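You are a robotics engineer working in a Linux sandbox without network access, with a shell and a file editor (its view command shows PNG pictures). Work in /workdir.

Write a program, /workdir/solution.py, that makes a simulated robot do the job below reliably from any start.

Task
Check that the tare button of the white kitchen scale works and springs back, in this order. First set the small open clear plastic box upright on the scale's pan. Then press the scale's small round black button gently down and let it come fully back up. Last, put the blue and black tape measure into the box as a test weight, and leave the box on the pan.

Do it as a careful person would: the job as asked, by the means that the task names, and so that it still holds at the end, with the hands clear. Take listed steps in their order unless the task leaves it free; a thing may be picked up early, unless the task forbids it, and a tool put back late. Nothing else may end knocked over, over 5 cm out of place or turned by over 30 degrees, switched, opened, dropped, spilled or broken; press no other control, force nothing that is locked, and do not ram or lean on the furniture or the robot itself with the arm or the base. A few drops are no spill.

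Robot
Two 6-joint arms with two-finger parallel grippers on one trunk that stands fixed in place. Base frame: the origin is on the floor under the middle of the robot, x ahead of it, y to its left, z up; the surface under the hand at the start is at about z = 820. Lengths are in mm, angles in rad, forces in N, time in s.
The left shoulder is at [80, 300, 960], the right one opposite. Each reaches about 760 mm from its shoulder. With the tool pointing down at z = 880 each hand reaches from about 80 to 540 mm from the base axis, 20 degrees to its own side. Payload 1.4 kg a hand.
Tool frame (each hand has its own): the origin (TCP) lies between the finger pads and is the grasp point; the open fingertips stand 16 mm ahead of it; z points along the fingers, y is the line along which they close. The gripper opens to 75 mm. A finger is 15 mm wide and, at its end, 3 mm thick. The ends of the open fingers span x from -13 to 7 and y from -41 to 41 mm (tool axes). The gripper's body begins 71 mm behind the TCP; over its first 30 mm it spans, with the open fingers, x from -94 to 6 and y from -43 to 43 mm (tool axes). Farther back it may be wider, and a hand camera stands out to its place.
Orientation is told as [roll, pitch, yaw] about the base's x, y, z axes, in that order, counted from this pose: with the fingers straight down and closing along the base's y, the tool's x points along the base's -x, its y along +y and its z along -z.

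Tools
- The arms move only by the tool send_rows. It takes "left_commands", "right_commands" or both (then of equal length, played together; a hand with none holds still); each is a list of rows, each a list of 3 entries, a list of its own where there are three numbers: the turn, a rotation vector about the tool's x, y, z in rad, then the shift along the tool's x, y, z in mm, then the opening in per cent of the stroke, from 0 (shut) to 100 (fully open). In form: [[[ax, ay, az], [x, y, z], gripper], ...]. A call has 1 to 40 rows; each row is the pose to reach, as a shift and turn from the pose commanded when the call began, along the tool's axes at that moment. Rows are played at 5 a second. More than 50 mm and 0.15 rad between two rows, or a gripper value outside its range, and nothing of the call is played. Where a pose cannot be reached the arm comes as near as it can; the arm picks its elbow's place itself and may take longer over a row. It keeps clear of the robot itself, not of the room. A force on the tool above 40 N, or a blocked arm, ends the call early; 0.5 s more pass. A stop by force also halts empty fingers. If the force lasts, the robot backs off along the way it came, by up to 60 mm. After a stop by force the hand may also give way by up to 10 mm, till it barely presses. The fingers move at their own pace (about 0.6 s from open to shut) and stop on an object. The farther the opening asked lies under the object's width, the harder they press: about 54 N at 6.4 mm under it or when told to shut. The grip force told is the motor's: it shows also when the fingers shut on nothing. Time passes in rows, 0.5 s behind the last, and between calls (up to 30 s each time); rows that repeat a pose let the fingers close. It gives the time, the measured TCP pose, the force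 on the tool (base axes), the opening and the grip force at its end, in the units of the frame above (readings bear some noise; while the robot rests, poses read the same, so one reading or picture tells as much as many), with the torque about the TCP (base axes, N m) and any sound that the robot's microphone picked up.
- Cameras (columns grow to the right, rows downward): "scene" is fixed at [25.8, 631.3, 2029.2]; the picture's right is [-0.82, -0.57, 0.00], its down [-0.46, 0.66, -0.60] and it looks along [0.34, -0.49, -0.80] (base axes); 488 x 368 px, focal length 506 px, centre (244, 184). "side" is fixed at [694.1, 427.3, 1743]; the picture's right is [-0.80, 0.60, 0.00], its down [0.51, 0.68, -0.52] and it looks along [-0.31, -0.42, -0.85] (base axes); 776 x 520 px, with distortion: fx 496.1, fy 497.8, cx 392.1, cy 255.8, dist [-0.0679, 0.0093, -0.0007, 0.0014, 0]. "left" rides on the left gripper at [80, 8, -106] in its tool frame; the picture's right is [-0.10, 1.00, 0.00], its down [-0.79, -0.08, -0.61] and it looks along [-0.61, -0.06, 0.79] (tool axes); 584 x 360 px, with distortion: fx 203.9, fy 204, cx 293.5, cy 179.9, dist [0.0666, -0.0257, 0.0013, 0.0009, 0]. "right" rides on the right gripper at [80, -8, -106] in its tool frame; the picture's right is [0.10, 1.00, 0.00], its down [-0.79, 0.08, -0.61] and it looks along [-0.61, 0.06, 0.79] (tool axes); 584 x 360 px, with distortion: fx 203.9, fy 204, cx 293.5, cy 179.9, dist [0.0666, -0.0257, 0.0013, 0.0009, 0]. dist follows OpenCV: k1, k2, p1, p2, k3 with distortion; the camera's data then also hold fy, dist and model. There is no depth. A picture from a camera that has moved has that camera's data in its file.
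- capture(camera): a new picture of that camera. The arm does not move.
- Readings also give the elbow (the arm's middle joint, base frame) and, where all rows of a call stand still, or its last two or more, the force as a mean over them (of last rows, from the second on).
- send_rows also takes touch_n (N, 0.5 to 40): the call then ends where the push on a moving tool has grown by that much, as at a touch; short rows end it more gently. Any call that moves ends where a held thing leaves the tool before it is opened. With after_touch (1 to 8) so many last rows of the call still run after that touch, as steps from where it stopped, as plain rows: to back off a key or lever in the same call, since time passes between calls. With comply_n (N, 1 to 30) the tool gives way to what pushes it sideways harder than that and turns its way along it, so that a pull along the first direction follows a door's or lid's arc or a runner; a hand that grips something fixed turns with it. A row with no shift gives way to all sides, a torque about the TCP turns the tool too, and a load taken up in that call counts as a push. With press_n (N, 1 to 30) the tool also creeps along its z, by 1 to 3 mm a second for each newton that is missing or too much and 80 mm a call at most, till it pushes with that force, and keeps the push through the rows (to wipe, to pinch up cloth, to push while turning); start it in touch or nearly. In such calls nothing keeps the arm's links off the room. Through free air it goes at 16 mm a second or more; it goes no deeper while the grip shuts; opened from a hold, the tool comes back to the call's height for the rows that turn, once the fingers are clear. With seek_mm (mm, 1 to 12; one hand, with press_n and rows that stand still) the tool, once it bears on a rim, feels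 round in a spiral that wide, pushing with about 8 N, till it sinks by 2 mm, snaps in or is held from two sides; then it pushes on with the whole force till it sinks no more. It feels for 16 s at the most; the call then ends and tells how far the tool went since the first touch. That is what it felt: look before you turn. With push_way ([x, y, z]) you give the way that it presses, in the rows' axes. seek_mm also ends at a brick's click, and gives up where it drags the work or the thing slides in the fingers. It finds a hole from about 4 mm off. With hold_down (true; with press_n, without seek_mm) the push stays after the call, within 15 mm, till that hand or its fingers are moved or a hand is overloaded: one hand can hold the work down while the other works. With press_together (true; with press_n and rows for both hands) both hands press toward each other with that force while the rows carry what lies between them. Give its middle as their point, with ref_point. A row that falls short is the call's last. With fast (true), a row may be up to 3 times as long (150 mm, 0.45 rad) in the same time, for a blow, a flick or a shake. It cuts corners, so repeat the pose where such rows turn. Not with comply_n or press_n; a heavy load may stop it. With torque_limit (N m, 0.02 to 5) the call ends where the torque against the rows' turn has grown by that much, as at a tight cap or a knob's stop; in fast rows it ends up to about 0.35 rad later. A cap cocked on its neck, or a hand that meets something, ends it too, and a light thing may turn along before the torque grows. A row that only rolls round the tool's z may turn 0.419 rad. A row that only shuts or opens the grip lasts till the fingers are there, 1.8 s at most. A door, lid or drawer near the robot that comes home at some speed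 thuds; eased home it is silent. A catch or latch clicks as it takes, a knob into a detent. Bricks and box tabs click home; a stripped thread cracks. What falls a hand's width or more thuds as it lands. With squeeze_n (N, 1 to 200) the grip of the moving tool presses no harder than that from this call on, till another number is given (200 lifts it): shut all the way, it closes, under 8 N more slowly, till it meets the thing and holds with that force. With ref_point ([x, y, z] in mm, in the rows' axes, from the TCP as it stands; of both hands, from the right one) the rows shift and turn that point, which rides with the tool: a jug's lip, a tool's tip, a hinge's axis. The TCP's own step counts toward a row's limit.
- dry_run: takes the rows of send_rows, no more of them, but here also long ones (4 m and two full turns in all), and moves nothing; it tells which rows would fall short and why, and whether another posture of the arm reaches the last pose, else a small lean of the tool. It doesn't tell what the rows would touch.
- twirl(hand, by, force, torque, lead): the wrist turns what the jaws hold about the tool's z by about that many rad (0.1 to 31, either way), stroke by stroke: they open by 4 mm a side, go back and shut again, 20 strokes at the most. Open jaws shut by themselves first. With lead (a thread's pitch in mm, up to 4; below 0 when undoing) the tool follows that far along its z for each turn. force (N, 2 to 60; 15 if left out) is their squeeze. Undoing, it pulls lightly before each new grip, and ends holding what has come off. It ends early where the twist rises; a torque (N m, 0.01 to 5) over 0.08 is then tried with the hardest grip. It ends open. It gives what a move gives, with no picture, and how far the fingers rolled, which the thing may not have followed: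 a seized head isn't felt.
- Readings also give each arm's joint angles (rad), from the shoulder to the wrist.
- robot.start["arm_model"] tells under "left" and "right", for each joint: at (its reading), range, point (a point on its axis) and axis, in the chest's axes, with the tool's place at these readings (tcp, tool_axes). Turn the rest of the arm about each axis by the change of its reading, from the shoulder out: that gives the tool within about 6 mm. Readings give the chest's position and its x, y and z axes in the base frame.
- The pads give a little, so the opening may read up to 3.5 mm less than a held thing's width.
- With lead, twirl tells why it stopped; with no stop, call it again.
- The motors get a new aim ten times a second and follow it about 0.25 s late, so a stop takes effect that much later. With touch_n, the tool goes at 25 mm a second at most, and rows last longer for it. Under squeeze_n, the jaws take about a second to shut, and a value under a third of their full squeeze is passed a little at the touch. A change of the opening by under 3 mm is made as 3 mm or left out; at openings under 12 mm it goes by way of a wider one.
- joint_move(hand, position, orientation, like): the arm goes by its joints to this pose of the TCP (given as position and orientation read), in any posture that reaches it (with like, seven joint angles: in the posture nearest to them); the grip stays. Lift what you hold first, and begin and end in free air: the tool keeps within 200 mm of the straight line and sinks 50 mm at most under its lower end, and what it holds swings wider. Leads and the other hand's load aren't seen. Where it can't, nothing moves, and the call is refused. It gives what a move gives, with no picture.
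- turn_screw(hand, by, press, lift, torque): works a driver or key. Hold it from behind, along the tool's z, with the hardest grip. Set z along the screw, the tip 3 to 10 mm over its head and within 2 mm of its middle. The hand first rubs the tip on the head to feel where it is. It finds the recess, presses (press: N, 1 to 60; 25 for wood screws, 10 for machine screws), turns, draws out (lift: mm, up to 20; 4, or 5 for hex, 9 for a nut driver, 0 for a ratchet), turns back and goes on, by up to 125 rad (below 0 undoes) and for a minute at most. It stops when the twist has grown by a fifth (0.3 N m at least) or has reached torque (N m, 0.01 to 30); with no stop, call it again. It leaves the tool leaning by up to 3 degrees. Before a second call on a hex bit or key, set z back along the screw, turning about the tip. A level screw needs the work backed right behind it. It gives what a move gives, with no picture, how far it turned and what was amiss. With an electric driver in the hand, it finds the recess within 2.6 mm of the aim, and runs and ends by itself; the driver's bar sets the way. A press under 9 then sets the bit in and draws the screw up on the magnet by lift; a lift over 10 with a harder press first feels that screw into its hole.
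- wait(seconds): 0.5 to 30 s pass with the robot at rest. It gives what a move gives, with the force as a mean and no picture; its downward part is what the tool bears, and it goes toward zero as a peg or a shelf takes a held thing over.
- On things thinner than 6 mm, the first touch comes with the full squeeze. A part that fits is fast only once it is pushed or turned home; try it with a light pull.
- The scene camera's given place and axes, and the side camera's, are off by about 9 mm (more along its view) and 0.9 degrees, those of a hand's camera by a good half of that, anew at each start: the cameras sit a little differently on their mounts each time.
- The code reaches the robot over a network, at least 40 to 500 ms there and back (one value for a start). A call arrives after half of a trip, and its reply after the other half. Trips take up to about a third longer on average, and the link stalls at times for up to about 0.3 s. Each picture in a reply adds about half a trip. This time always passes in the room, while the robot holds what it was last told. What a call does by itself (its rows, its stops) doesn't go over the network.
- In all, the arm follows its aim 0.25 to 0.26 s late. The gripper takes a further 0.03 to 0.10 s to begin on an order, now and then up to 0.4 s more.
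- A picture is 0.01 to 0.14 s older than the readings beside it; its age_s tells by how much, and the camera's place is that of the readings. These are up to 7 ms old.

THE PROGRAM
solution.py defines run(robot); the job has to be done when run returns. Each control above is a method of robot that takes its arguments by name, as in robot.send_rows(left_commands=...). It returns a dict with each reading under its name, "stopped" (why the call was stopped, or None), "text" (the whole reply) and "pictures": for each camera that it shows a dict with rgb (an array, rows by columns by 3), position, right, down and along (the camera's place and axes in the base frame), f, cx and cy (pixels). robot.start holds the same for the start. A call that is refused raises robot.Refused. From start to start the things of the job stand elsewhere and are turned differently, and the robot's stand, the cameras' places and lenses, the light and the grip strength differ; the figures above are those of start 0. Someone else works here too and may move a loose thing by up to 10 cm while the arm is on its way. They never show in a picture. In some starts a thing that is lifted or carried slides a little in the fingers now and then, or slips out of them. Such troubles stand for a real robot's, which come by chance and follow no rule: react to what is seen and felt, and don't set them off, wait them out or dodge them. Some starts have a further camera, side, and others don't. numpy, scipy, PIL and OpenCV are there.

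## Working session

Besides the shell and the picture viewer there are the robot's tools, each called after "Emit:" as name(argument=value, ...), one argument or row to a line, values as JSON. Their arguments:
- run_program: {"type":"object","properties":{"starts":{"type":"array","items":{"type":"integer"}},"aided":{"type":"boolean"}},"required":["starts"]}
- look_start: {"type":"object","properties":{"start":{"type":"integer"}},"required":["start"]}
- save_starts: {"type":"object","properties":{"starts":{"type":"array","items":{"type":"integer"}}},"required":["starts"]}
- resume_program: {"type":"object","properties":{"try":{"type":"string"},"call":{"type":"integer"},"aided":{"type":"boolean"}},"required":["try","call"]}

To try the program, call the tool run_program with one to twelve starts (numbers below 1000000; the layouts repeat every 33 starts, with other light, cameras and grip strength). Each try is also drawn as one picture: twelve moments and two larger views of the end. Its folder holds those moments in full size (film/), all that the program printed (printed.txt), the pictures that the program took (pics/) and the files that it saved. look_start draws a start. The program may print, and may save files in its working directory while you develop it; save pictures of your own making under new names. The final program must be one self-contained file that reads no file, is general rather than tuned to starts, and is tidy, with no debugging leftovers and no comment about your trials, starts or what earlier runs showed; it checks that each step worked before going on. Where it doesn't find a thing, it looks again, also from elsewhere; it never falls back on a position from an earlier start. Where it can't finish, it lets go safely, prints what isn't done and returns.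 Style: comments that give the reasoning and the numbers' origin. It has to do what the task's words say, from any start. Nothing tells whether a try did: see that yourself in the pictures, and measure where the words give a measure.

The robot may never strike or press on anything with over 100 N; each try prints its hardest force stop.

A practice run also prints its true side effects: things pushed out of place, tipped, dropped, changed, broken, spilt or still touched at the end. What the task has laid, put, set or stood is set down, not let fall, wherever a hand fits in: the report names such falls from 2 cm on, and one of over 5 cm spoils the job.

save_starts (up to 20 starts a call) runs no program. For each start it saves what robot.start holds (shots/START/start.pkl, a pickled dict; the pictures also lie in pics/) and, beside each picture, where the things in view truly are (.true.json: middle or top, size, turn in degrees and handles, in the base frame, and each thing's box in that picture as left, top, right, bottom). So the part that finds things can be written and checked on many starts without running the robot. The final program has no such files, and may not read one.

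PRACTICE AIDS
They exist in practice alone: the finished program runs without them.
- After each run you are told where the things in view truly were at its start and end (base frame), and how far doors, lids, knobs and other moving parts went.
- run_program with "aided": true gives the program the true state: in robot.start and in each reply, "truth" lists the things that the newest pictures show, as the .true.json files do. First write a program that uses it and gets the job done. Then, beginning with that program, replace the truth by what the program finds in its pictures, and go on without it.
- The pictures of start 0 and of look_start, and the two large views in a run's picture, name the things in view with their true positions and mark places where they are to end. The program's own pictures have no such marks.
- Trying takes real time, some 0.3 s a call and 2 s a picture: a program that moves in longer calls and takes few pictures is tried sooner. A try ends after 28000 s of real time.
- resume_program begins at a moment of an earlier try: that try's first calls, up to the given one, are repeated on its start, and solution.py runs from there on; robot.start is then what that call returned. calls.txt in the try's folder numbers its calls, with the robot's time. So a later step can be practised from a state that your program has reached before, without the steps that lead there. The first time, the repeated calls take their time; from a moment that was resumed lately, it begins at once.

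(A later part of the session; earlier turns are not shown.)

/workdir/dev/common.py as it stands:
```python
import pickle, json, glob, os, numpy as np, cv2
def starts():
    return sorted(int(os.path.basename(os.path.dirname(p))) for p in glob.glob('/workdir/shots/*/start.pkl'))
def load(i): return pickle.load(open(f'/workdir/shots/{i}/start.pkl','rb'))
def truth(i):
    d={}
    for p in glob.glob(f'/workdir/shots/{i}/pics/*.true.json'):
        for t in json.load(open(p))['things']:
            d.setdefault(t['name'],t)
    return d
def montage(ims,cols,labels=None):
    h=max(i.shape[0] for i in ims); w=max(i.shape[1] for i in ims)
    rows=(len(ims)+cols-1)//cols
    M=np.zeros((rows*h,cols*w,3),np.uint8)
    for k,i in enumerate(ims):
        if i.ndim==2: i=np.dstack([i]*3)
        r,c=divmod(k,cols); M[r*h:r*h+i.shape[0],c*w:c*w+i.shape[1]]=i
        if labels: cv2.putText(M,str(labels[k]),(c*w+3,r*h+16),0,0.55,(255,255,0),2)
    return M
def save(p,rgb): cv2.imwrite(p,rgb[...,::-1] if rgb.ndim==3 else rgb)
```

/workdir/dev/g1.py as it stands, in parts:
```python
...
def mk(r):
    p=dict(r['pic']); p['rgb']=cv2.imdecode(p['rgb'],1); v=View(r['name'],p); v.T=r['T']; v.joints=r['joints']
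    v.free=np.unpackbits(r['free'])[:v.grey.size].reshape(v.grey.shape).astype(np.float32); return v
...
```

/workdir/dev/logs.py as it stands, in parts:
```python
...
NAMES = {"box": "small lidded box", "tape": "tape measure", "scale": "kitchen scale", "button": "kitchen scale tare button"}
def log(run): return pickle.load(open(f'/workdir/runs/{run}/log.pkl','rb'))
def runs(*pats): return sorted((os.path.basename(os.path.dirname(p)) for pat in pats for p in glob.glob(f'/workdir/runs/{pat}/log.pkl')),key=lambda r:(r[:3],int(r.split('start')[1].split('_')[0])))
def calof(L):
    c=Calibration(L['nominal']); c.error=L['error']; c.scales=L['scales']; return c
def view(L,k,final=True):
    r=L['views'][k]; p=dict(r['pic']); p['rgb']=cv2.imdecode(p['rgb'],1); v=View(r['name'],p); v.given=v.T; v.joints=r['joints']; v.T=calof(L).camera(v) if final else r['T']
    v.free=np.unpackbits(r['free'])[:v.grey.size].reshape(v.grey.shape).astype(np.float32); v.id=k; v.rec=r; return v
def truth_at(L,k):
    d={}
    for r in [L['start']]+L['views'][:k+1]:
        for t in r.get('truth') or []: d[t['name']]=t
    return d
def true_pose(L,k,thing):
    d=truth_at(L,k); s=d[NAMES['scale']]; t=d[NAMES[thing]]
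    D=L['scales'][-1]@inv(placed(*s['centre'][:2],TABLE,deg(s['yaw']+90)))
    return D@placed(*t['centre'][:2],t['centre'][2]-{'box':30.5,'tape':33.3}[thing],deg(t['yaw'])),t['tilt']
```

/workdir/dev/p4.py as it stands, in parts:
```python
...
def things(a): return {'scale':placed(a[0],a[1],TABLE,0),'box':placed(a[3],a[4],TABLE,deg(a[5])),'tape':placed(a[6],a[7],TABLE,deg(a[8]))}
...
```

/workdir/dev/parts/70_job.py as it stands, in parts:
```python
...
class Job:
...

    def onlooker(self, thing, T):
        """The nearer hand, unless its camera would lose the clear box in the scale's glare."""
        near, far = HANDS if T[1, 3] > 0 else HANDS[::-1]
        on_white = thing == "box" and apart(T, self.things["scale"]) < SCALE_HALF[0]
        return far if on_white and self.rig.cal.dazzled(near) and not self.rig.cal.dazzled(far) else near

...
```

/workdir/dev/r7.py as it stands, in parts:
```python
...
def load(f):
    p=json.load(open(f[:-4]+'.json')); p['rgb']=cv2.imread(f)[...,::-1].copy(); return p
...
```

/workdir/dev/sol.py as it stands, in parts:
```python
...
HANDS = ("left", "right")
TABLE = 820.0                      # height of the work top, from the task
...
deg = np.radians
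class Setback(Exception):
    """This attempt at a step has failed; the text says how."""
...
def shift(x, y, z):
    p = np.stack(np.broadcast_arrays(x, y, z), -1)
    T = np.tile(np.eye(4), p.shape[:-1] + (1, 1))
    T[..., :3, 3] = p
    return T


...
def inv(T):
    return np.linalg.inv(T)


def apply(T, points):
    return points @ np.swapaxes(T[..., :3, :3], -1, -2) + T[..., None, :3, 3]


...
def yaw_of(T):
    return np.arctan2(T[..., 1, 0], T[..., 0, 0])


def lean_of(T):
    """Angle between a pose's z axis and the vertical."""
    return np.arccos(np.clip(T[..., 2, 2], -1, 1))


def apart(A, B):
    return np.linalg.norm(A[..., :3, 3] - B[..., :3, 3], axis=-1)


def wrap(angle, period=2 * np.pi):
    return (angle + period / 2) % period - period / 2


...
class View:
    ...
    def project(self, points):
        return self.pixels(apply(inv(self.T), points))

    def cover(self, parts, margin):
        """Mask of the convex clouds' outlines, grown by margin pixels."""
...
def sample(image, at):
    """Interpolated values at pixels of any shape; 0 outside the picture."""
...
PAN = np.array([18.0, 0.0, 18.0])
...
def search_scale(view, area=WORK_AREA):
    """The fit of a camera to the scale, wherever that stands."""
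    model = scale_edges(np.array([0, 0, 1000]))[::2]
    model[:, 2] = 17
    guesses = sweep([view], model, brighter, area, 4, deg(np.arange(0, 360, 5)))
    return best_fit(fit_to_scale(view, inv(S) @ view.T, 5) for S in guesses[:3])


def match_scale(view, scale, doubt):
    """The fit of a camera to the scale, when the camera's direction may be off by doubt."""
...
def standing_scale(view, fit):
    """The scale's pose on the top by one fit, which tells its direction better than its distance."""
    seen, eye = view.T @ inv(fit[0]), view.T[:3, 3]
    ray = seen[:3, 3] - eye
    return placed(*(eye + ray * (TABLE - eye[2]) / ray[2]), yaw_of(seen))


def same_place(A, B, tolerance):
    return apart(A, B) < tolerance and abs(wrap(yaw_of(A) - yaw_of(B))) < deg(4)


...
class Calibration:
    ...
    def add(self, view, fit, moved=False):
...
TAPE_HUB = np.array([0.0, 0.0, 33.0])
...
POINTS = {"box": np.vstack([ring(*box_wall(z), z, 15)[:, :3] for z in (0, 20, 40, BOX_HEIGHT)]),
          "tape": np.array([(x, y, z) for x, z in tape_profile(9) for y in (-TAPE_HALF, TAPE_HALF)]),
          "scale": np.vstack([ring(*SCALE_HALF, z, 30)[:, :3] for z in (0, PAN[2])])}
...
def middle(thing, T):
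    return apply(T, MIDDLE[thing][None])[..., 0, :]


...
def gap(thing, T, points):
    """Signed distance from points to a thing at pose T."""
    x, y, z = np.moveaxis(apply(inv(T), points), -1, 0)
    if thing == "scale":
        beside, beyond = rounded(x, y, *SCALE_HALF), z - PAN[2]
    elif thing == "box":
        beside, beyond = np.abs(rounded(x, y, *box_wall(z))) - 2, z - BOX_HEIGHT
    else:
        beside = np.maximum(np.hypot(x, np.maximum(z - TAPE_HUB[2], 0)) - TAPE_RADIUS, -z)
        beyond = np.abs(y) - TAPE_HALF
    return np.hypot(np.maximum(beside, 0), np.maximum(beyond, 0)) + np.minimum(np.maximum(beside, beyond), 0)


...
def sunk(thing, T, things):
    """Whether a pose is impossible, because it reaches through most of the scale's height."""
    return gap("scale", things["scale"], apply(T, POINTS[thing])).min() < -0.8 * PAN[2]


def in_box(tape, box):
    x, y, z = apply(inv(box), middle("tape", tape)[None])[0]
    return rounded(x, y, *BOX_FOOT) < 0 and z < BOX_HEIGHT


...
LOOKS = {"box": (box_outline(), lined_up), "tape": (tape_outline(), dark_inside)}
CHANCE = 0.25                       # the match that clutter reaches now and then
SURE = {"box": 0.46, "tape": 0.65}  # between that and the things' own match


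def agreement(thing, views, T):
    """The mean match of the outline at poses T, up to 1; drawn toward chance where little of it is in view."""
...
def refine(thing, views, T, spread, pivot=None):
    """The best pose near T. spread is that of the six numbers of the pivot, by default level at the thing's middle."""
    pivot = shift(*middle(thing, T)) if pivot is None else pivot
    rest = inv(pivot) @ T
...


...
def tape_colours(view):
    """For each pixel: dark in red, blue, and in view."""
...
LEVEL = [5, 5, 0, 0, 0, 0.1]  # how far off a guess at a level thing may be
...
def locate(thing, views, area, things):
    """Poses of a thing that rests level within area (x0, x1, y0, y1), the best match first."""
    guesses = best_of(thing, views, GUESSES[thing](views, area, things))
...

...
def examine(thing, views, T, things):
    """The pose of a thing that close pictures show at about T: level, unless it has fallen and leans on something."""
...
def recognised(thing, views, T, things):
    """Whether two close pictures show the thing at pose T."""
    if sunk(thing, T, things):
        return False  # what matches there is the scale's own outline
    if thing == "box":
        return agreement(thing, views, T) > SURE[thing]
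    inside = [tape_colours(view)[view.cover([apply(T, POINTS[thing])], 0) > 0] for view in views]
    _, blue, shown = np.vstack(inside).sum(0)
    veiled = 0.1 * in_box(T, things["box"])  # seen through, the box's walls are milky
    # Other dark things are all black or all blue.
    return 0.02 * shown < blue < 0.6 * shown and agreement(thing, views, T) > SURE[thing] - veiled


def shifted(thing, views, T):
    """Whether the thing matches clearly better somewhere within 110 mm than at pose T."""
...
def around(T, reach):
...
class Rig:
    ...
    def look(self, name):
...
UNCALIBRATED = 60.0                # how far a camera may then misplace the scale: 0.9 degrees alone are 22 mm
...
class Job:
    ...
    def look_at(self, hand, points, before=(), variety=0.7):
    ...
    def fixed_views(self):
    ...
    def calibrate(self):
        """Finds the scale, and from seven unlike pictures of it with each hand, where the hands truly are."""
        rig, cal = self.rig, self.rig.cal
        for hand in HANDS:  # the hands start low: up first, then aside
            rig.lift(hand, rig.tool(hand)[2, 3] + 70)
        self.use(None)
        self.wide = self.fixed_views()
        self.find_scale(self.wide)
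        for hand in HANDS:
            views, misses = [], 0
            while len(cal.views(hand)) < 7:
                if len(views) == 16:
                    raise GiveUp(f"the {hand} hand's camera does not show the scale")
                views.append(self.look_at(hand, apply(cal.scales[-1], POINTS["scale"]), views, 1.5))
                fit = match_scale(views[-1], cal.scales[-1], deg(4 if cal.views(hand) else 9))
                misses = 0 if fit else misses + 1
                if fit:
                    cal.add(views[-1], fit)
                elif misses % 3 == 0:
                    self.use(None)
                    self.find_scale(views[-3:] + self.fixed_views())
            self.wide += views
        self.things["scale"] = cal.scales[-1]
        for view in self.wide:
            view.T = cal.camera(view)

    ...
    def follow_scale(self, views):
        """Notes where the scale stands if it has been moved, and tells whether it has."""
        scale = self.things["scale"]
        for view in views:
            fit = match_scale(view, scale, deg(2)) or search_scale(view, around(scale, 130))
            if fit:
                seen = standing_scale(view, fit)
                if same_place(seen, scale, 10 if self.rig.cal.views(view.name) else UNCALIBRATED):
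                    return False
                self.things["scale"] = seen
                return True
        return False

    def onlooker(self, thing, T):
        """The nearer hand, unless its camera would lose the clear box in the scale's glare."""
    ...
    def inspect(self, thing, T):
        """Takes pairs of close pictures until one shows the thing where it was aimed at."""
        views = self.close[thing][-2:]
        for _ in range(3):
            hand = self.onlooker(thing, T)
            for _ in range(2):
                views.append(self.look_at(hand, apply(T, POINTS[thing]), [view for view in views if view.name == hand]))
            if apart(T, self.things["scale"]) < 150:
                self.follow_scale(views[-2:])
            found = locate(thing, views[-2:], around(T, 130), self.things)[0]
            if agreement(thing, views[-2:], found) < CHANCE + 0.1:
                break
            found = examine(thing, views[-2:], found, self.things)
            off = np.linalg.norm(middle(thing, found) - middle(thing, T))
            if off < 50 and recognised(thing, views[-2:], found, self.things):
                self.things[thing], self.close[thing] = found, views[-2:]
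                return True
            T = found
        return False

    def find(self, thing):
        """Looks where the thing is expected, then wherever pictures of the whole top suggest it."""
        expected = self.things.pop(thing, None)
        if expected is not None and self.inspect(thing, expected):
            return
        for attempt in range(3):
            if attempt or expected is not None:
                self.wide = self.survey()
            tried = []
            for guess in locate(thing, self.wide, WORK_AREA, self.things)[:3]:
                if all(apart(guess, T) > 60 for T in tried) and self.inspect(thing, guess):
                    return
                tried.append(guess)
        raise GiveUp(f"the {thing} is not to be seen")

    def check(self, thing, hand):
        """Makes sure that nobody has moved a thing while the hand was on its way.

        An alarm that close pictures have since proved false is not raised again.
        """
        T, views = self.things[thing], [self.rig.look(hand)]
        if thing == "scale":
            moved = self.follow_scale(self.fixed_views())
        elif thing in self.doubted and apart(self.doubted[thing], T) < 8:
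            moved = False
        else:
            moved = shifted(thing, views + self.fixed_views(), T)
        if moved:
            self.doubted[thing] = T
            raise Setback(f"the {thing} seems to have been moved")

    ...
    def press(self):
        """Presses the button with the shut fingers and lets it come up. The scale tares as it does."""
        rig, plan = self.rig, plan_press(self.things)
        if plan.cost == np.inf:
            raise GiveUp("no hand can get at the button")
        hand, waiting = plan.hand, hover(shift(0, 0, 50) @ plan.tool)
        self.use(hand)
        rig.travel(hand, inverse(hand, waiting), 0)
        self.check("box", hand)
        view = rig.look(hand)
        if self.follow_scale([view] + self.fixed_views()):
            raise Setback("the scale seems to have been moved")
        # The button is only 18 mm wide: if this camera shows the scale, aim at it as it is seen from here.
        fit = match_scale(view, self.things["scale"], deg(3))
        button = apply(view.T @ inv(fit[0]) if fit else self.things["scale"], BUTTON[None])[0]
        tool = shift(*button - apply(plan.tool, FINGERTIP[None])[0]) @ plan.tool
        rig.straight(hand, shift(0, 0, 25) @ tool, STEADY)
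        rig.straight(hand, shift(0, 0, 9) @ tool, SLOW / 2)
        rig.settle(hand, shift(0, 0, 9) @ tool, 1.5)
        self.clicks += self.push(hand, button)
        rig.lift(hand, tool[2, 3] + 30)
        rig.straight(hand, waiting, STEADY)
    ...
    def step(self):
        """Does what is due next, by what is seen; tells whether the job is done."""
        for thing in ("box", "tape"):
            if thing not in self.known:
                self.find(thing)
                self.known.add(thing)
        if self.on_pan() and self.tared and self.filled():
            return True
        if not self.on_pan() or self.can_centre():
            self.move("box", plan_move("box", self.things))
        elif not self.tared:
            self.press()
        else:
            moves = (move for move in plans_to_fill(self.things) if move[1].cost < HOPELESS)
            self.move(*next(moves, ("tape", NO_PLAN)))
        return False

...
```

```bash
cd /workdir/dev; cp solution_v6.py ../solution.py; export OMP_NUM_THREADS=1; for i in $(seq 40); do pgrep -f neg.py >/dev/null || break; sleep 10; done; tail -n 1 neg0.txt; cat > neg2.py <<'E'
from logs import *
C=[c for p in (0,1) for c in pickle.load(open(f'cand_{p}.pkl','rb'))]
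for kind in sorted({c['kind'] for c in C}):
    a=np.array([c['a'] for c in C if c['kind']==kind and (c['d']<8 and c['aimed'] if kind=='true' else c['d']>60)])
    print(kind,len(a),np.percentile(a,[0,5,25,50,75,95,100]).round(2).tolist() if len(a) else '')
print([(c['run'],c['k'],round(c['a'],2),round(c['d'])) for c in C if c['kind']=='true' and c['aimed'] and (c['a']<.68 or c['d']>8)])
E
python3 neg2.py
```

```text
035_start500 406
button 235 [0.19, 0.2, 0.23, 0.29, 0.4, 0.54, 0.61]
cones 27 [0.3, 0.33, 0.51, 0.54, 0.56, 0.58, 0.7]
cones2 11 [0.3, 0.4, 0.51, 0.56, 0.61, 0.64, 0.64]
edge 30 [0.2, 0.23, 0.27, 0.29, 0.35, 0.47, 0.66]
edge2 77 [0.18, 0.2, 0.32, 0.4, 0.45, 0.53, 0.58]
funnel 45 [0.29, 0.33, 0.4, 0.44, 0.48, 0.54, 0.63]
jar 11 [0.37, 0.37, 0.39, 0.41, 0.43, 0.44, 0.45]
lamp 2 [0.22, 0.22, 0.23, 0.24, 0.25, 0.25, 0.26]
marker 4 [0.23, 0.24, 0.3, 0.36, 0.41, 0.41, 0.42]
true 253 [0.52, 0.72, 0.85, 0.89, 0.93, 0.98, 1.0]
[('019_start203', 18, 0.66, 1), ('035_start500', 353, 0.61, 4), ('035_start500', 355, 0.52, 2), ('035_start500', 357, 0.63, 3), ('035_start500', 367, 0.6, 4), ('019_start206', 61, 0.68, 2)]
```

```bash
cd /workdir/dev; export OMP_NUM_THREADS=1; cat > neg3.py <<'E'
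# cache crops-free features: keep the views of all candidates with a > 0.4
from logs import *
C=[c for p in (0,1) for c in pickle.load(open(f'cand_{p}.pkl','rb'))]
C=[c for c in C if (c['d']<8 and c['aimed'] if c['kind']=='true' else c['d']>60 and c['a']>0.4)]
P={}; last=None
for c in C:
    if c['run']!=last: L=log(c['run']); last=c['run']; cal=calof(L)
    for k in (c['k'],c['k']+1):
        if (last,k) not in P:
            r=L['views'][k]; v=view(L,k); P[last,k]={**{a:r[a] for a in('name','pic','joints','free')},'T':v.T}
pickle.dump((C,P),open('/tmp/cand_all.pkl','wb')); print(len(C),len(P))
E
python3 neg3.py; ls -la /tmp/cand_all.pkl; sed -n 1,25p g1.py
```

```text
428 636
-rw-r--r-- 1 agent agent 186970401 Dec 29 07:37 /tmp/cand_all.pkl
from logs import *
import sol
def load_cases():
    C=[c for p in sorted(glob.glob('fall_*.pkl')) for c in pickle.load(open(p,'rb'))]
    return C
def mk(r):
    p=dict(r['pic']); p['rgb']=cv2.imdecode(p['rgb'],1); v=View(r['name'],p); v.T=r['T']; v.joints=r['joints']
    v.free=np.unpackbits(r['free'])[:v.grey.size].reshape(v.grey.shape).astype(np.float32); return v
def err(c,T):
    m=middle('tape',T); 
    return f"d{m-c['c']} yaw {wrap(np.degrees(yaw_of(T))-c['yaw'],180):4.0f} tilt {np.degrees(lean_of(T)):3.0f}/{c['tilt']}"
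if __name__=='__main__':
  for c in load_cases():
    V=[mk(r) for r in c['recs']]; W={'scale':c['scale'],'box':c['box']}
    for i in range(0,len(V)-1,2):
        t0=time.time(); vs=V[i:i+2]
        F=locate('tape',vs,around(shift(*c['c']),130),W)
        print(c['run'],i,err(c,F[0]),f"{agreement('tape',vs,F[0]):.2f} {recognised('tape',vs,F[0])} {time.time()-t0:.1f}s")
```

```bash
cd /workdir/dev; export OMP_NUM_THREADS=1; cat > neg4.py <<'E'
from g1 import *
C,P=pickle.load(open('/tmp/cand_all.pkl','rb'))
def marks():
    a=deg(np.arange(0,360,20)); out=np.c_[np.cos(a),0*a,np.sin(a)]; across=np.array([0,1.,0])
    blue=np.vstack([np.c_[TAPE_HUB+r*out+s*y*across, n*out+s*m*across] for s in(-1,1) for r,y,n,m in ((23,17,0,1),(26.5,16.5,0.7,0.7))])
    black=np.vstack([np.c_[TAPE_HUB+34*out+y*across,out] for y in (-5,5)])
    return blue,black
BLUE,BLACK=marks()
def tint(vs,T,M,least=0.2):
    p=apply(T,M[:,:3]); n=M[:,3:]@T[:3,:3].T; tot=np.zeros(3)
    for v in vs:
        ray=v.T[:3,3]-p; w=((ray*n).sum(1)/np.linalg.norm(ray,axis=1)-least).clip(0)
        tot+=w@sample(tape_colours(v),v.project(p))
    return tot[:2]/(tot[2]+1e-6)
R=[]
for c in C:
    vs=[mk(P[c['run'],k]) for k in (c['k'],c['k']+1)]; T=c['T']
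    inside=[tape_colours(v)[v.cover([apply(T,POINTS['tape'])],0)>0] for v in vs]; dk,b,s=np.vstack(inside).sum(0)
    R.append([c['kind']=='true',c['a'],b/(s+1e-6),dk/(s+1e-6),*tint(vs,T,BLUE),*tint(vs,T,BLACK),in_box(T,c['W']['box']),sunk('tape',T,c['W'])])
R=np.array(R,float); np.save('neg4.npy',R)
np.set_printoptions(precision=2)
t=R[:,0]==1; pat=R[:,5]-R[:,7]
for nm,m in (('true free',t&(R[:,8]==0)),('true in box',t&(R[:,8]==1)),('false',~t)):
    print(nm,m.sum())
    for f,x in (('a',R[:,1]),('blue',R[:,2]),('dark',R[:,3]),('disc',R[:,5]),('band tint',R[:,7]),('band dark',R[:,6]),('pattern',pat)): print('   %-10s'%f,np.percentile(x[m],[0,2,10,50,90,98,100]))
print('false passing colour rule:')
for i in np.argsort(-R[:,1]):
    if not t[i] and .02<R[i,2]<.6 and not R[i,9] and (R[i,1]>.47 or pat[i]>.2): print(C[i]['run'],C[i]['k'],C[i]['kind'],R[i,1:],'pat %.2f'%pat[i])
print('weak true:')
for i in np.argsort(R[:,1]+pat*.5):
    if t[i] and (R[i,1]<.7 or pat[i]<.3): print(C[i]['run'],C[i]['k'],R[i,1:],'pat %.2f'%pat[i])
E
python3 neg4.py
```

```text
true free 127
   a          [0.52 0.62 0.74 0.87 0.91 0.97 0.99]
   blue       [0.07 0.09 0.13 0.16 0.24 0.31 0.33]
   dark       [0.69 0.72 0.81 0.9  0.94 0.95 0.96]
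   disc       [0.17 0.28 0.41 0.62 0.79 0.89 0.91]
   band tint  [0.   0.   0.04 0.17 0.32 0.35 0.37]
   band dark  [0.72 0.8  0.94 0.99 1.   1.   1.  ]
   pattern    [-0.15 -0.02  0.26  0.42  0.63  0.82  0.91]
true in box 126
   a          [0.68 0.73 0.85 0.92 0.97 1.   1.  ]
   blue       [0.03 0.07 0.1  0.13 0.18 0.28 0.32]
   dark       [0.43 0.48 0.68 0.79 0.84 0.88 0.88]
   disc       [0.29 0.35 0.44 0.56 0.7  0.79 0.89]
   band tint  [0.   0.   0.02 0.09 0.32 0.38 0.4 ]
   band dark  [0.26 0.65 0.9  0.98 1.   1.   1.  ]
   pattern    [-0.02  0.09  0.18  0.42  0.63  0.79  0.89]
false 175
   a          [0.4  0.4  0.41 0.48 0.57 0.63 0.7 ]
   blue       [0.   0.   0.   0.   0.83 0.9  0.94]
   dark       [0.   0.01 0.05 0.68 0.98 1.   1.  ]
   disc       [0.   0.   0.   0.   0.91 0.98 1.  ]
   band tint  [0.   0.   0.   0.   0.97 0.99 1.  ]
   band dark  [0.   0.   0.   0.83 1.   1.   1.  ]
   pattern    [-0.28 -0.21 -0.13  0.    0.    0.06  0.32]
false passing colour rule:
weak true:
035_start500 355 [0.52 0.1  0.89 0.84 0.35 0.9  0.06 0.   0.  ] pat 0.29
017_start13222 18 [0.74 0.12 0.88 0.88 0.17 0.96 0.32 0.   0.  ] pat -0.15
029_start42925 17 [0.71 0.16 0.85 0.95 0.28 0.92 0.36 0.   0.  ] pat -0.07
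019_start203 18 [0.66 0.11 0.89 0.97 0.23 0.96 0.12 0.   0.  ] pat 0.10
035_start500 367 [0.6  0.15 0.93 0.94 0.34 0.95 0.07 0.   0.  ] pat 0.27
035_start500 353 [0.61 0.15 0.93 0.93 0.34 0.94 0.08 0.   0.  ] pat 0.26
020_start29722 57 [0.82 0.15 0.91 0.98 0.27 0.99 0.34 0.   0.  ] pat -0.06
035_start500 357 [0.63 0.07 0.92 0.87 0.36 0.96 0.01 0.   0.  ] pat 0.35
029_start42925 53 [0.82 0.14 0.47 0.46 0.35 0.97 0.37 1.   0.  ] pat -0.02
018_start16505 30 [0.71 0.09 0.75 0.79 0.33 0.72 0.07 0.   0.  ] pat 0.27
011_start15 18 [0.81 0.12 0.84 0.95 0.3  0.95 0.22 0.   0.  ] pat 0.08
018_start19813 18 [0.82 0.17 0.87 0.82 0.31 1.   0.21 0.   0.  ] pat 0.10
020_start29722 31 [0.88 0.13 0.92 0.96 0.36 0.97 0.35 0.   0.  ] pat 0.01
020_start26421 18 [0.69 0.16 0.93 0.89 0.56 1.   0.16 0.   0.  ] pat 0.40
020_start29722 18 [0.85 0.14 0.92 1.   0.43 0.99 0.35 0.   0.  ] pat 0.08
029_start42923 65 [0.86 0.14 0.5  0.47 0.36 0.99 0.26 1.   0.  ] pat 0.10
020_start29713 92 [0.87 0.2  0.67 0.78 0.47 0.99 0.39 1.   0.  ] pat 0.08
029_start56131 28 [0.78 0.15 0.87 0.95 0.53 0.99 0.27 0.   0.  ] pat 0.26
019_start207 18 [0.79 0.19 0.85 0.97 0.55 0.96 0.28 0.   0.  ] pat 0.27
030_start46226 61 [0.91 0.16 0.75 0.83 0.45 0.99 0.37 1.   0.  ] pat 0.08
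019_start206 61 [0.68 0.12 0.72 0.7  0.57 0.98 0.01 1.   0.  ] pat 0.56
011_start13 18 [0.82 0.16 0.88 0.92 0.55 0.99 0.26 0.   0.  ] pat 0.29
030_start46226 59 [0.88 0.14 0.72 0.77 0.43 0.99 0.27 1.   0.  ] pat 0.16
011_start26 53 [0.9  0.17 0.92 0.98 0.47 1.   0.35 0.   0.  ] pat 0.12
012_start43 80 [0.82 0.13 0.79 0.91 0.42 0.86 0.12 0.   0.  ] pat 0.30
018_start19813 68 [0.88 0.17 0.69 0.64 0.5  1.   0.32 1.   0.  ] pat 0.18
012_start43 18 [0.83 0.09 0.87 0.88 0.39 0.94 0.1  0.   0.  ] pat 0.29
011_start13 63 [0.92 0.17 0.68 0.62 0.46 1.   0.34 1.   0.  ] pat 0.12
030_start46201 62 [0.92 0.13 0.8  0.89 0.43 0.96 0.32 1.   0.  ] pat 0.11
029_start351 73 [0.86 0.11 0.43 0.42 0.37 1.   0.13 1.   0.  ] pat 0.24
020_start29713 53 [0.89 0.19 0.88 0.89 0.6  1.   0.37 0.   0.  ] pat 0.23
018_start19801 32 [0.88 0.16 0.92 0.99 0.61 1.   0.32 0.   0.  ] pat 0.29
012_start34 27 [0.89 0.16 0.93 0.99 0.58 1.   0.32 0.   0.  ] pat 0.26
018_start19801 71 [0.89 0.16 0.79 0.92 0.62 1.   0.35 1.   0.  ] pat 0.27
012_start34 72 [0.88 0.15 0.78 0.9  0.6  0.99 0.31 1.   0.  ] pat 0.29
029_start52829 63 [0.95 0.13 0.79 0.86 0.43 0.99 0.29 1.   0.  ] pat 0.14
029_start56131 65 [0.94 0.15 0.77 0.79 0.45 1.   0.3  1.   0.  ] pat 0.16
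020_start29722 95 [0.9  0.15 0.71 0.73 0.48 1.   0.24 1.   0.  ] pat 0.24
033_start62703 78 [0.88 0.16 0.83 0.94 0.55 1.   0.27 1.   0.  ] pat 0.28
018_start19809 90 [0.93 0.18 0.87 0.95 0.55 1.   0.36 1.   0.  ] pat 0.20
029_start52829 65 [0.96 0.15 0.79 0.92 0.49 1.   0.34 1.   0.  ] pat 0.15
018_start19813 70 [0.91 0.14 0.78 0.86 0.5  0.99 0.25 1.   0.  ] pat 0.24
012_start29 18 [0.9  0.18 0.83 0.82 0.57 0.94 0.29 0.   0.  ] pat 0.28
019_start201 62 [0.93 0.14 0.8  0.95 0.51 1.   0.29 1.   0.  ] pat 0.22
018_start19801 73 [0.93 0.16 0.82 0.89 0.49 0.97 0.26 1.   0.  ] pat 0.23
012_start34 18 [0.91 0.17 0.93 1.   0.62 1.   0.33 0.   0.  ] pat 0.29
029_start42923 67 [0.92 0.12 0.75 0.67 0.45 0.98 0.17 1.   0.  ] pat 0.28
030_start46201 64 [0.95 0.15 0.81 0.92 0.5  0.98 0.28 1.   0.  ] pat 0.22
012_start31 66 [0.91 0.03 0.83 0.81 0.29 1.   0.   1.   0.  ] pat 0.29
012_start29 72 [0.99 0.15 0.76 0.73 0.44 0.97 0.31 1.   0.  ] pat 0.13
020_start36323 69 [0.93 0.18 0.94 0.9  0.53 0.99 0.28 0.   0.  ] pat 0.25
011_start13 65 [0.92 0.14 0.79 0.86 0.51 0.99 0.21 1.   0.  ] pat 0.30
020_start29722 97 [0.98 0.14 0.82 0.83 0.42 1.   0.24 1.   0.  ] pat 0.17
012_start34 74 [0.97 0.15 0.84 0.92 0.5  0.99 0.28 1.   0.  ] pat 0.21
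033_start66003 70 [0.93 0.14 0.8  0.97 0.6  1.   0.3  1.   0.  ] pat 0.30
029_start56131 67 [0.99 0.16 0.8  0.79 0.46 1.   0.29 1.   0.  ] pat 0.17
019_start207 63 [0.95 0.14 0.81 0.94 0.56 0.99 0.3  1.   0.  ] pat 0.26
019_start205 62 [0.94 0.13 0.76 0.91 0.45 0.94 0.16 1.   0.  ] pat 0.28
012_start29 74 [1.   0.16 0.77 0.71 0.48 0.97 0.3  1.   0.  ] pat 0.18
012_start36 62 [0.94 0.15 0.81 0.97 0.64 1.   0.34 1.   0.  ] pat 0.30
019_start208 72 [0.97 0.1  0.87 0.98 0.42 0.97 0.15 1.   0.  ] pat 0.27
011_start26 70 [1.   0.17 0.84 0.97 0.63 1.   0.37 1.   0.  ] pat 0.26
```

```bash
cd /workdir/dev; export OMP_NUM_THREADS=1; cat > sc1.py <<'E'
# how far off / how leaning are the scale fits in all non-calibration views that follow_scale would get
from logs import *
R=[]
for run in runs('011*','012*','013*','017*','018*','019*','020*','029*','030*','032*','033*','035*'):
    L=log(run); S=L['scales'][-1]; cal=calof(L); s0=truth_at(L,30).get(NAMES['scale'])
    for k,r in enumerate(L['views'][:140]):
        st=r['stack']; inmove='check' in st and 'move' in st and 'take' not in st
        if not (inmove or 'press' in st or 'inspect' in st and k%2): continue
        s=truth_at(L,k).get(NAMES['scale'])
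        if s0 and s and np.linalg.norm(np.subtract(s['centre'],s0['centre']))>2: continue
        v=view(L,k)
        if not 0<v.project(S[None,:3,3])[0][0]<v.grey.shape[1]: continue
        f=match_scale(v,S,deg(2))
        if f:
            T=standing_scale(v,f); R.append((run,k,v.name,'move' if inmove else 'press' if 'press' in st else 'inspect',float(apart(T,S)),float(np.degrees(abs(wrap(yaw_of(T)-yaw_of(S))))),float(np.degrees(lean_of(v.T@inv(f[0])))),f[2]))
        else: R.append((run,k,v.name,'move' if inmove else 'press' if 'press' in st else 'inspect',np.nan,0,0,0))
    pickle.dump(R,open('sc1.pkl','wb'))
E
cat > negb.py <<'E'
from logs import *
out=[]
for run in runs('011*','012*','013*','017*','018*','019*','020*','029*','030*','032_start428','032_start59417','032_start59424','033*','035*'):
    L=log(run); V=L['views']; S=L['scales'][-1]
    ks=[k for k in range(len(V)-1) if V[k]['name']==V[k+1]['name'] and V[k]['name'] in HANDS and all('look_at' in V[j]['stack'] for j in (k,k+1))]
    ins=[k for k in ks if 'inspect' in V[k]['stack'] and 'inspect' in V[k+1]['stack']]
    ins=[k for k in ins if k-1 not in ins or k-2 in ins and k-3 not in ins][:8]
    for k in ins+[k for k in ks if k<14][1::6]:
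        try: B,tilt=true_pose(L,k+1,'box')
        except KeyError: continue
        vs=[view(L,k),view(L,k+1)]; W={'scale':S}; c=middle('box',B)
        seen=lambda p: all(sample(v.free,v.project(p[None]))[0]>.9 and np.linalg.norm(v.T[:3,3]-p)<400 for v in vs)
        spots=[('true',c)]+[(nm,apply(S,np.array([[x,y,26.]]))[0]) for nm,x,y in (('funnel',190,-40),('jar',230,-200),('cones',255,250),('edge',-170,-200),('edge2',-170,220),('pan',0,0),('lamp',150,-550))]
        for nm,p in spots:
            if not seen(p) or nm!='true' and np.linalg.norm(p-c)<170: continue
            T=locate('box',vs,around(shift(*p),30 if nm=='true' else 65),W)[0]
            out.append(dict(run=run,k=k,kind=nm,d=np.linalg.norm(middle('box',T)-c),tilt=tilt,a=float(agreement('box',vs,T)),aimed=k in ins,sunk=sunk('box',T,W),onpan=B[2,3]>TABLE+10))
    pickle.dump(out,open('candb.pkl','wb'))
E
(timeout 1500 python3 sc1.py > sc1.txt 2>&1; timeout 1 true) & timeout 1500 python3 negb.py > negb.txt 2>&1; wait; cat sc1.txt negb.txt
```

```text
(no output)
```

```bash
cd /workdir/dev; cat > sc2.py <<'E'
import pickle,numpy as np
R=pickle.load(open('sc1.pkl','rb')); print(len(R),R[-1][0])
for where in ('move','press','inspect'):
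  for cam in ('hand','scene','side'):
    X=np.array([r[4:] for r in R if r[3]==where and (r[2] in('left','right') if cam=='hand' else r[2]==cam)])
    if len(X):
        ok=X[~np.isnan(X[:,0])]; print(where,cam,len(X),'fits',len(ok),'off',np.percentile(ok[:,0],[50,95,100]).round(1),'lean',np.percentile(ok[:,2],[50,95,100]).round(1))
for r in R:
    if r[4]>7 or r[5]>3 or r[6]>4: print(r[:4],np.round(r[4:],1))
C=pickle.load(open('candb.pkl','rb')); print(C[-1]['run'])
for kind in sorted({c['kind'] for c in C}):
    a=np.array([c['a'] for c in C if c['kind']==kind and not c['sunk'] and (c['d']<9 and c['aimed'] if kind=='true' else c['d']>60)])
    print(kind,len(a),np.percentile(a,[0,5,25,50,75,95,100]).round(2).tolist() if len(a) else '')
print([(c['run'],c['k'],round(c['a'],2),round(c['d']),bool(c['onpan'])) for c in C if c['kind']=='true' and c['aimed'] and (c['a']<.54 or c['d']>9)])
E
python3 sc2.py
```

```text
1291 035_start500
move hand 157 fits 44 off [ 3.9  8.1 27.6] lean [0.3 0.8 1.8]
move scene 152 fits 135 off [ 0.3 15.5 34.1] lean [ 0.2  0.6 17.8]
move side 136 fits 119 off [0.2 0.7 1.3] lean [0.2 0.5 1.1]
press hand 176 fits 176 off [2.3 4.3 8.5] lean [0.2 0.4 0.6]
press scene 67 fits 61 off [ 0.2 22.6 33.7] lean [0.2 0.4 3.1]
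press side 56 fits 52 off [ 0.1  0.7 27.7] lean [0.1 0.5 1. ]
inspect hand 547 fits 354 off [ 1.8  5.2 19. ] lean [0.3 0.8 2.3]
('011_start4', 23, 'right', 'inspect') [8.6 0.1 1.4 0.7]
('011_start24', 53, 'right', 'press') [8.5 0.2 0.6 0.9]
('012_start31', 42, 'side', 'press') [27.7  2.4  0.5  0.6]
('012_start36', 35, 'right', 'move') [27.6  0.2  1.8  0.5]
('012_start42', 17, 'right', 'inspect') [8.4 0.2 0.8 0.8]
('018_start16500', 47, 'scene', 'move') [13.3  0.3  0.4  0.8]
('018_start16500', 72, 'scene', 'move') [13.3  0.3  0.3  0.8]
('018_start16500', 85, 'left', 'inspect') [11.6  0.4  2.3  0.4]
('018_start19809', 47, 'right', 'inspect') [19.   0.6  1.4  0.9]
('018_start19809', 49, 'left', 'inspect') [7.7 0.3 0.5 0.9]
('019_start201', 35, 'right', 'move') [8.2 0.1 0.4 0.6]
('019_start207', 35, 'right', 'move') [7.3 0.1 0.5 0.6]
('029_start42925', 15, 'right', 'inspect') [12.6  0.2  1.1  1. ]
('029_start56131', 43, 'right', 'move') [9.3 0.3 1.7 0.5]
('032_start428', 38, 'scene', 'move') [21.5  0.1  0.2  0.6]
('032_start428', 42, 'scene', 'press') [22.   0.2  0.2  0.6]
('032_start59403', 29, 'right', 'inspect') [9.9 0.2 0.7 0.9]
('032_start59403', 37, 'right', 'inspect') [10.1  0.   0.5  0.9]
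('032_start59417', 40, 'scene', 'move') [19.5  1.   0.6  0.4]
('032_start59424', 42, 'scene', 'move') [26.8  1.2  0.7  0.8]
('032_start59424', 46, 'scene', 'press') [26.7  1.5  0.6  1. ]
('032_start59424', 62, 'scene', 'move') [26.2  1.5  0.5  0.9]
('033_start428', 38, 'scene', 'move') [21.9  0.2  0.4  0.6]
('033_start428', 42, 'scene', 'press') [22.6  0.2  0.1  0.6]
('033_start428', 49, 'scene', 'press') [22.6  0.1  0.2  0.6]
('033_start59403', 38, 'scene', 'move') [34.1  2.5  0.7  0.6]
('033_start59403', 47, 'left', 'inspect') [7.1 0.5 0.8 0.6]
('033_start59403', 51, 'scene', 'press') [33.7  2.4  0.4  0.9]
('035_start500', 35, 'scene', 'move') [13.7  0.8 10.8  0.6]
('035_start500', 93, 'scene', 'move') [21.7  1.4 17.8  0.6]
035_start500
cones 8 [0.27, 0.27, 0.29, 0.29, 0.33, 0.36, 0.37]
edge 18 [0.25, 0.25, 0.28, 0.3, 0.32, 0.36, 0.36]
edge2 99 [0.21, 0.24, 0.27, 0.3, 0.34, 0.39, 0.52]
funnel 10 [0.31, 0.32, 0.34, 0.35, 0.36, 0.37, 0.38]
lamp 2 [0.24, 0.25, 0.26, 0.27, 0.29, 0.3, 0.3]
pan 9 [0.32, 0.32, 0.37, 0.39, 0.43, 0.49, 0.52]
true 342 [0.4, 0.5, 0.55, 0.59, 0.7, 0.79, 0.87]
[('011_start17', 39, 0.5, 3, True), ('011_start17', 53, 0.52, 2, True), ('011_start17', 72, 0.53, 2, True), ('011_start17', 74, 0.52, 1, True), ('012_start30', 59, 0.54, 3, True), ('012_start30', 61, 0.49, 2, True), ('012_start32', 71, 0.53, 2, True), ('012_start34', 16, 0.64, 9, False), ('012_start35', 59, 0.53, 1, True), ('012_start35', 61, 0.52, 2, True), ('012_start40', 36, 0.5, 2, True), ('012_start40', 60, 0.5, 3, True), ('012_start40', 62, 0.51, 2, True), ('012_start43', 99, 0.52, 1, True), ('013_start39', 37, 0.54, 4, True), ('013_start39', 63, 0.47, 3, True), ('013_start39', 65, 0.49, 3, True), ('017_start13222', 54, 0.5, 3, True), ('018_start16505', 56, 0.53, 3, True), ('018_start19801',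 71, 0.52, 2, True), ('018_start19801', 73, 0.53, 1, True), ('018_start19809', 47, 0.52, 6, False), ('018_start19813', 31, 0.54, 16, True), ('018_start19813', 48, 0.51, 2, True), ('019_start202', 37, 0.51, 2, True), ('019_start202', 61, 0.5, 3, True), ('019_start202', 63, 0.46, 1, True), ('019_start203', 71, 0.54, 3, True), ('019_start204', 37, 0.54, 3, True), ('019_start204', 63, 0.5, 3, True), ('019_start204', 65, 0.51, 4, True), ('019_start206', 37, 0.5, 3, True), ('019_start206', 61, 0.47, 2, True), ('019_start207', 63, 0.54, 4, True), ('019_start208', 70, 0.49, 2, True), ('019_start208', 72, 0.54, 2, True), ('020_start36315', 32, 0.53, 16, False), ('029_start42923', 65, 0.53, 3, True), ('029_start42923', 67, 0.51, 4, True), ('029_start49527', 44, 0.52, 3, True), ('029_start49527', 65, 0.48, 4, True), ('029_start52830', 61, 0.53, 4, True), ('029_start56132', 53, 0.52, 3, True), ('029_start56132', 55, 0.49, 2, True), ('030_start46226', 36, 0.51, 2, True), ('030_start46226', 59, 0.47, 1, True), ('030_start46226', 61, 0.47, 3, True), ('032_start428', 39, 0.53, 1, True), ('032_start428', 43, 0.53, 2, True), ('032_start428', 62, 0.52, 1, True), ('032_start428', 64, 0.49, 2, True), ('032_start59417', 45, 0.52, 3, True), ('033_start351', 72, 0.4, 4, True), ('033_start428', 39, 0.52, 1, True), ('033_start428', 43, 0.5, 2, True), ('033_start428', 63, 0.53, 1, True), ('033_start428', 65, 0.49, 2, True), ('033_start62703', 38, 0.52, 1, True), ('033_start62703', 78, 0.54, 1, True), ('033_start66003', 38, 0.54, 2, True), ('033_start66026', 36, 0.53, 1, True), ('033_start66026', 60, 0.53, 1, True)]
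```

```bash
cd /workdir/dev; export OMP_NUM_THREADS=1; cat > negb4.py <<'E'
from logs import *
part=int(sys.argv[1]); out=[]
for run in runs('011*','012*','013*','019*','029*','030*','032_start428','032_start59417','033*','035*')[part::2]:
    L=log(run); V=L['views']; S=L['scales'][-1]; W={'scale':S}
    four=lambda k: all(j<len(V) and V[j]['name']==V[k]['name'] and V[j]['name'] in HANDS and 'look_at' in V[j]['stack'] for j in range(k,k+4))
    cal=[k for k in range(20) if four(k) and all('calibrate' in V[j]['stack'] for j in range(k,k+4))]
    last=[len(V)-4] if four(len(V)-4) and not run.startswith('035') else []
    for k in cal[:1]+cal[-1:]+last:
        try: B,tilt=true_pose(L,k+3,'box')
        except KeyError: continue
        vs=[view(L,j) for j in range(k,k+4)]; p=apply(S,PAN[None])[0]
        F=locate('box',vs[2:],around(shift(*p),60),W); F=[T for T in F if not sunk('box',T,W) and (k in last or apart(T,B)>60)]
        if not F: continue
        T=F[0]; T1=locate('box',vs[:2],around(shift(*p),60),W)[0]; T4=refine('box',vs,T,LEVEL)
        out.append((run,k,k in last,float(apart(T,B)),float(agreement('box',vs[2:],T)),float(apart(T,T1)),float(agreement('box',vs,T4))))
pickle.dump(out,open(f'candb4_{part}.pkl','wb'))
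E
timeout 550 python3 negb4.py 0 & timeout 550 python3 negb4.py 1; wait; python3 - <<'E'
import pickle,numpy as np
R=[r for p in (0,1) for r in pickle.load(open(f'/workdir/dev/candb4_{p}.pkl','rb'))]
for t in (True,False):
    X=np.array([r[3:] for r in R if r[2]==t]); print(t,len(X))
    for i,n in enumerate(('d','a2','apart pairs','a4')): print('  ',n,np.percentile(X[:,i],[0,5,25,50,75,95,100]).round(2))
print([(r[0],r[1],*np.round(r[4:],2).tolist()) for r in R if not r[2] and (r[4]>.45 or r[6]>.38)])
E
```

```text
True 47
   d [  0.53   0.8    1.64   2.14   3.04   5.4  171.19]
   a2 [0.22 0.46 0.51 0.56 0.6  0.63 0.66]
   apart pairs [  0.33   0.55   1.03   1.69   2.58   4.92 131.94]
   a4 [0.12 0.48 0.53 0.58 0.62 0.64 0.66]
False 101
   d [148.58 163.27 220.66 264.01 310.01 368.11 404.74]
   a2 [0.17 0.21 0.25 0.29 0.32 0.38 0.41]
   apart pairs [  0.87   3.55  33.34  82.05 106.73 132.72 150.62]
   a4 [0.12 0.14 0.19 0.22 0.26 0.32 0.36]
[]
```

```bash
cd /workdir/dev; export OMP_NUM_THREADS=1; python3 - <<'E'
def edit(p,*subs):
    s=open(p).read()
    for a,b in subs:
        assert s.count(a)==1,a
        s=s.replace(a,b)
    open(p,'w').write(s)
edit('parts/45_seeing.py',
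('''CHANCE = 0.25                       # the match that clutter reaches now and then
SURE = {"box": 0.46, "tape": 0.65}  # between that and the things' own match
''','''CHANCE = 0.25  # the match that clutter reaches now and then
# Between that and the things' own match, by the number of pictures. Shadow and
# glare weaken an outline in all of them, while a chance match does not recur.
SURE = {"box": {2: 0.46, 4: 0.40}, "tape": {2: 0.65, 4: 0.45}}
'''),
('''    """Whether two close pictures show the thing at pose T."""
    if sunk(thing, T, things):
        return False  # what matches there is the scale's own outline
    if thing == "box":
        return agreement(thing, views, T) > SURE[thing]
    inside = [tape_colours(view)[view.cover([apply(T, POINTS[thing])], 0) > 0] for view in views]
    _, blue, shown = np.vstack(inside).sum(0)
    veiled = 0.1 * in_box(T, things["box"])  # seen through, the box's walls are milky
    # Other dark things are all black or all blue.
    return 0.02 * shown < blue < 0.6 * shown and agreement(thing, views, T) > SURE[thing] - veiled
''','''    """Whether two or four close pictures show the thing at pose T."""
    if sunk(thing, T, things):
        return False  # what matches there is the scale's own outline
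    if thing == "tape":
        inside = [tape_colours(view)[view.cover([apply(T, POINTS[thing])], 0) > 0] for view in views]
        _, blue, shown = np.vstack(inside).sum(0)
        if not 0.02 * shown < blue < 0.6 * shown:
            return False  # other dark things are all black or all blue
    return agreement(thing, views, T) > SURE[thing][len(views)]
'''))
edit('parts/70_job.py',
('''        self.things["scale"] = cal.scales[-1]
        for view''','''        self.things["scale"] = cal.scales[-1]
        self.known.add("scale")
        for view'''),
('''        """Notes where the scale stands if it has been moved, and tells whether it has."""
        scale = self.things["scale"]
        for view in views:
            fit = match_scale(view, scale, deg(2)) or search_scale(view, around(scale, 130))
            if fit:
                seen = standing_scale(view, fit)
                if same_place(seen, scale, 10 if self.rig.cal.views(view.name) else UNCALIBRATED):
                    return False
                self.things["scale"] = seen
                return True
        return False
''','''        """Notes the scale's new place if none of the pictures shows it in its old one, and tells whether so."""
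        scale, places = self.things["scale"], []
        for view in views:
            fit = match_scale(view, scale, deg(2)) or search_scale(view, around(scale, 130))
            # Where the box's rim passes for a hidden edge of the scale, the fit comes out leaning.
            if fit and lean_of(view.T @ inv(fit[0])) < deg(4):
                places.append(standing_scale(view, fit))
                if same_place(places[-1], scale, 10 if self.rig.cal.views(view.name) else UNCALIBRATED):
                    return False
        if places:
            self.things["scale"] = places[0]
        return bool(places)
'''),
('''        """Takes pairs of close pictures until one shows the thing where it was aimed at."""
        views = self.close[thing][-2:]
        for _ in range(3):
''','''        """Takes pairs of close pictures until they show the thing where they were aimed at."""
        views = self.close[thing][-2:]
        for count in range(3):
'''),
('''            if apart(T, self.things["scale"]) < 150:
                self.follow_scale(views[-2:])
            found = locate(thing, views[-2:], around(T, 130), self.things)[0]
            if agreement(thing, views[-2:], found) < CHANCE + 0.1:
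                break
            found = examine(thing, views[-2:], found, self.things)
            off = np.linalg.norm(middle(thing, found) - middle(thing, T))
            if off < 50 and recognised(thing, views[-2:], found, self.things):
''','''            shown = views[-2:]
            if apart(T, self.things["scale"]) < 150:
                self.follow_scale(shown)
            found = locate(thing, shown, around(T, 130), self.things)[0]
            if agreement(thing, shown, found) < CHANCE + 0.1:
                break
            off = np.linalg.norm(middle(thing, found) - middle(thing, T))
            if count and off < 12:  # the pair before showed the same place, so the two count together
                shown = views[-4:]
                found = refine(thing, shown, found, LEVEL)
            found = examine(thing, shown, found, self.things)
            if off < 50 and recognised(thing, shown, found, self.things):
'''),
('''        expected = self.things.pop(thing, None)
''','''        if thing == "scale":
            points = apply(self.things[thing], POINTS[thing])
            self.follow_scale([self.look_at(self.onlooker(thing, self.things[thing]), points)] + self.fixed_views())
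            return
        expected = self.things.pop(thing, None)
'''),
('''        T, views = self.things[thing], [self.rig.look(hand)]
        if thing == "scale":
            moved = self.follow_scale(self.fixed_views())
        elif thing in self.doubted and apart(self.doubted[thing], T) < 8:
            moved = False
        else:
            moved = shifted(thing, views + self.fixed_views(), T)
''','''        T = self.things[thing]
        if thing in self.doubted and apart(self.doubted[thing], T) < 8:
            moved = False
        elif thing == "scale":
            moved = self.follow_scale(self.fixed_views())  # the hand's camera would see it only through the box
        else:
            moved = shifted(thing, [self.rig.look(hand)] + self.fixed_views(), T)
'''),
('''        self.check("box", hand)
        view = rig.look(hand)
        if self.follow_scale([view] + self.fixed_views()):
            raise Setback("the scale seems to have been moved")
        # The button is only 18 mm wide: if this camera shows the scale, aim at it as it is seen from here.
''','''        self.check("box", hand)  # if the scale were moved, the box would be too
        # The button is only 18 mm wide: if this camera shows the scale, aim at it as it is seen from here.
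        view = rig.look(hand)
'''),
('''        for thing in ("box", "tape"):
            if thing not in self.known:''','''        for thing in ("scale", "box", "tape"):
            if thing not in self.known:'''))
E
./build.sh none; awk 'length>120' sol.py; cat > r10.py <<'E'
# replay of 035_start500: the scale alarms, and the tape in shadow
from logs import *
L=log('035_start500'); S=L['scales'][-1]
class R: cal=type('C',(),{'views':lambda s,n:[1],'dazzled':lambda s,n:False})()
j=Job.__new__(Job); j.rig=R(); 
for k in (35,93,153,213):
    for vs in ([k,k+1],[k]):
        j.things={'scale':S}; print(vs,j.follow_scale([view(L,i,False) for i in vs]))
for k in (353,367,395):
    j.things={'scale':S,'box':L['things']['box']}; j.close={'tape':[]}; it=iter(range(k,k+6)); j.look_at=lambda *a: view(L,next(it),False)
    G,_=true_pose(L,k,'tape'); t0=time.time(); r=j.inspect('tape',shift(20,10,0)@G); print(k,r,r and (middle('tape',j.things['tape'])-middle('tape',G),np.degrees(yaw_of(j.things['tape']))),'views used',next(it,k+6)-k,'%.0fs'%(time.time()-t0))
E
python3 r10.py
```

```text
[35, 36] False
[35] False
[93, 94] False
[93] False
[153, 154] False
[153] False
[213, 214] False
[213] False
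353 True (array([0.6, 2.6, 0.3]), np.float64(0.42068895282301283)) views used 4 8s
367 True (array([0.1, 2.2, 0.3]), np.float64(-0.1797120355252539)) views used 4 7s
395 True (array([1.4, 0.7, 0.3]), np.float64(-0.443361186116483)) views used 6 9s
```

```bash
cd /workdir/dev; export OMP_NUM_THREADS=1; python3 - <<'E'
def edit(p,*subs):
    s=open(p).read()
    for a,b in subs:
        assert s.count(a)==1,a
        s=s.replace(a,b)
    open(p,'w').write(s)
edit('parts/70_job.py',
('''        if thing == "scale":
            points = apply(self.things[thing], POINTS[thing])
            self.follow_scale([self.look_at(self.onlooker(thing, self.things[thing]), points)] + self.fixed_views())
            return
''',''),
('''    def onlooker(self, thing, T):''','''    def review_scale(self):
        """Takes a clear look at the scale, which a setback may have moved or only seemed to."""
        scale = self.things["scale"]
        view = self.look_at(self.onlooker("scale", scale), apply(scale, POINTS["scale"]))
        self.follow_scale([view] + self.fixed_views())
        self.known.add("scale")

    def onlooker(self, thing, T):'''),
('''        for thing in ("scale", "box", "tape"):
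''','''        if "scale" not in self.known:
            self.review_scale()
        for thing in ("box", "tape"):
'''))
E
./build.sh log.py; rm -f /tmp/cand_all.pkl; python3 -c "import sol"
```

```text
(no output)
```

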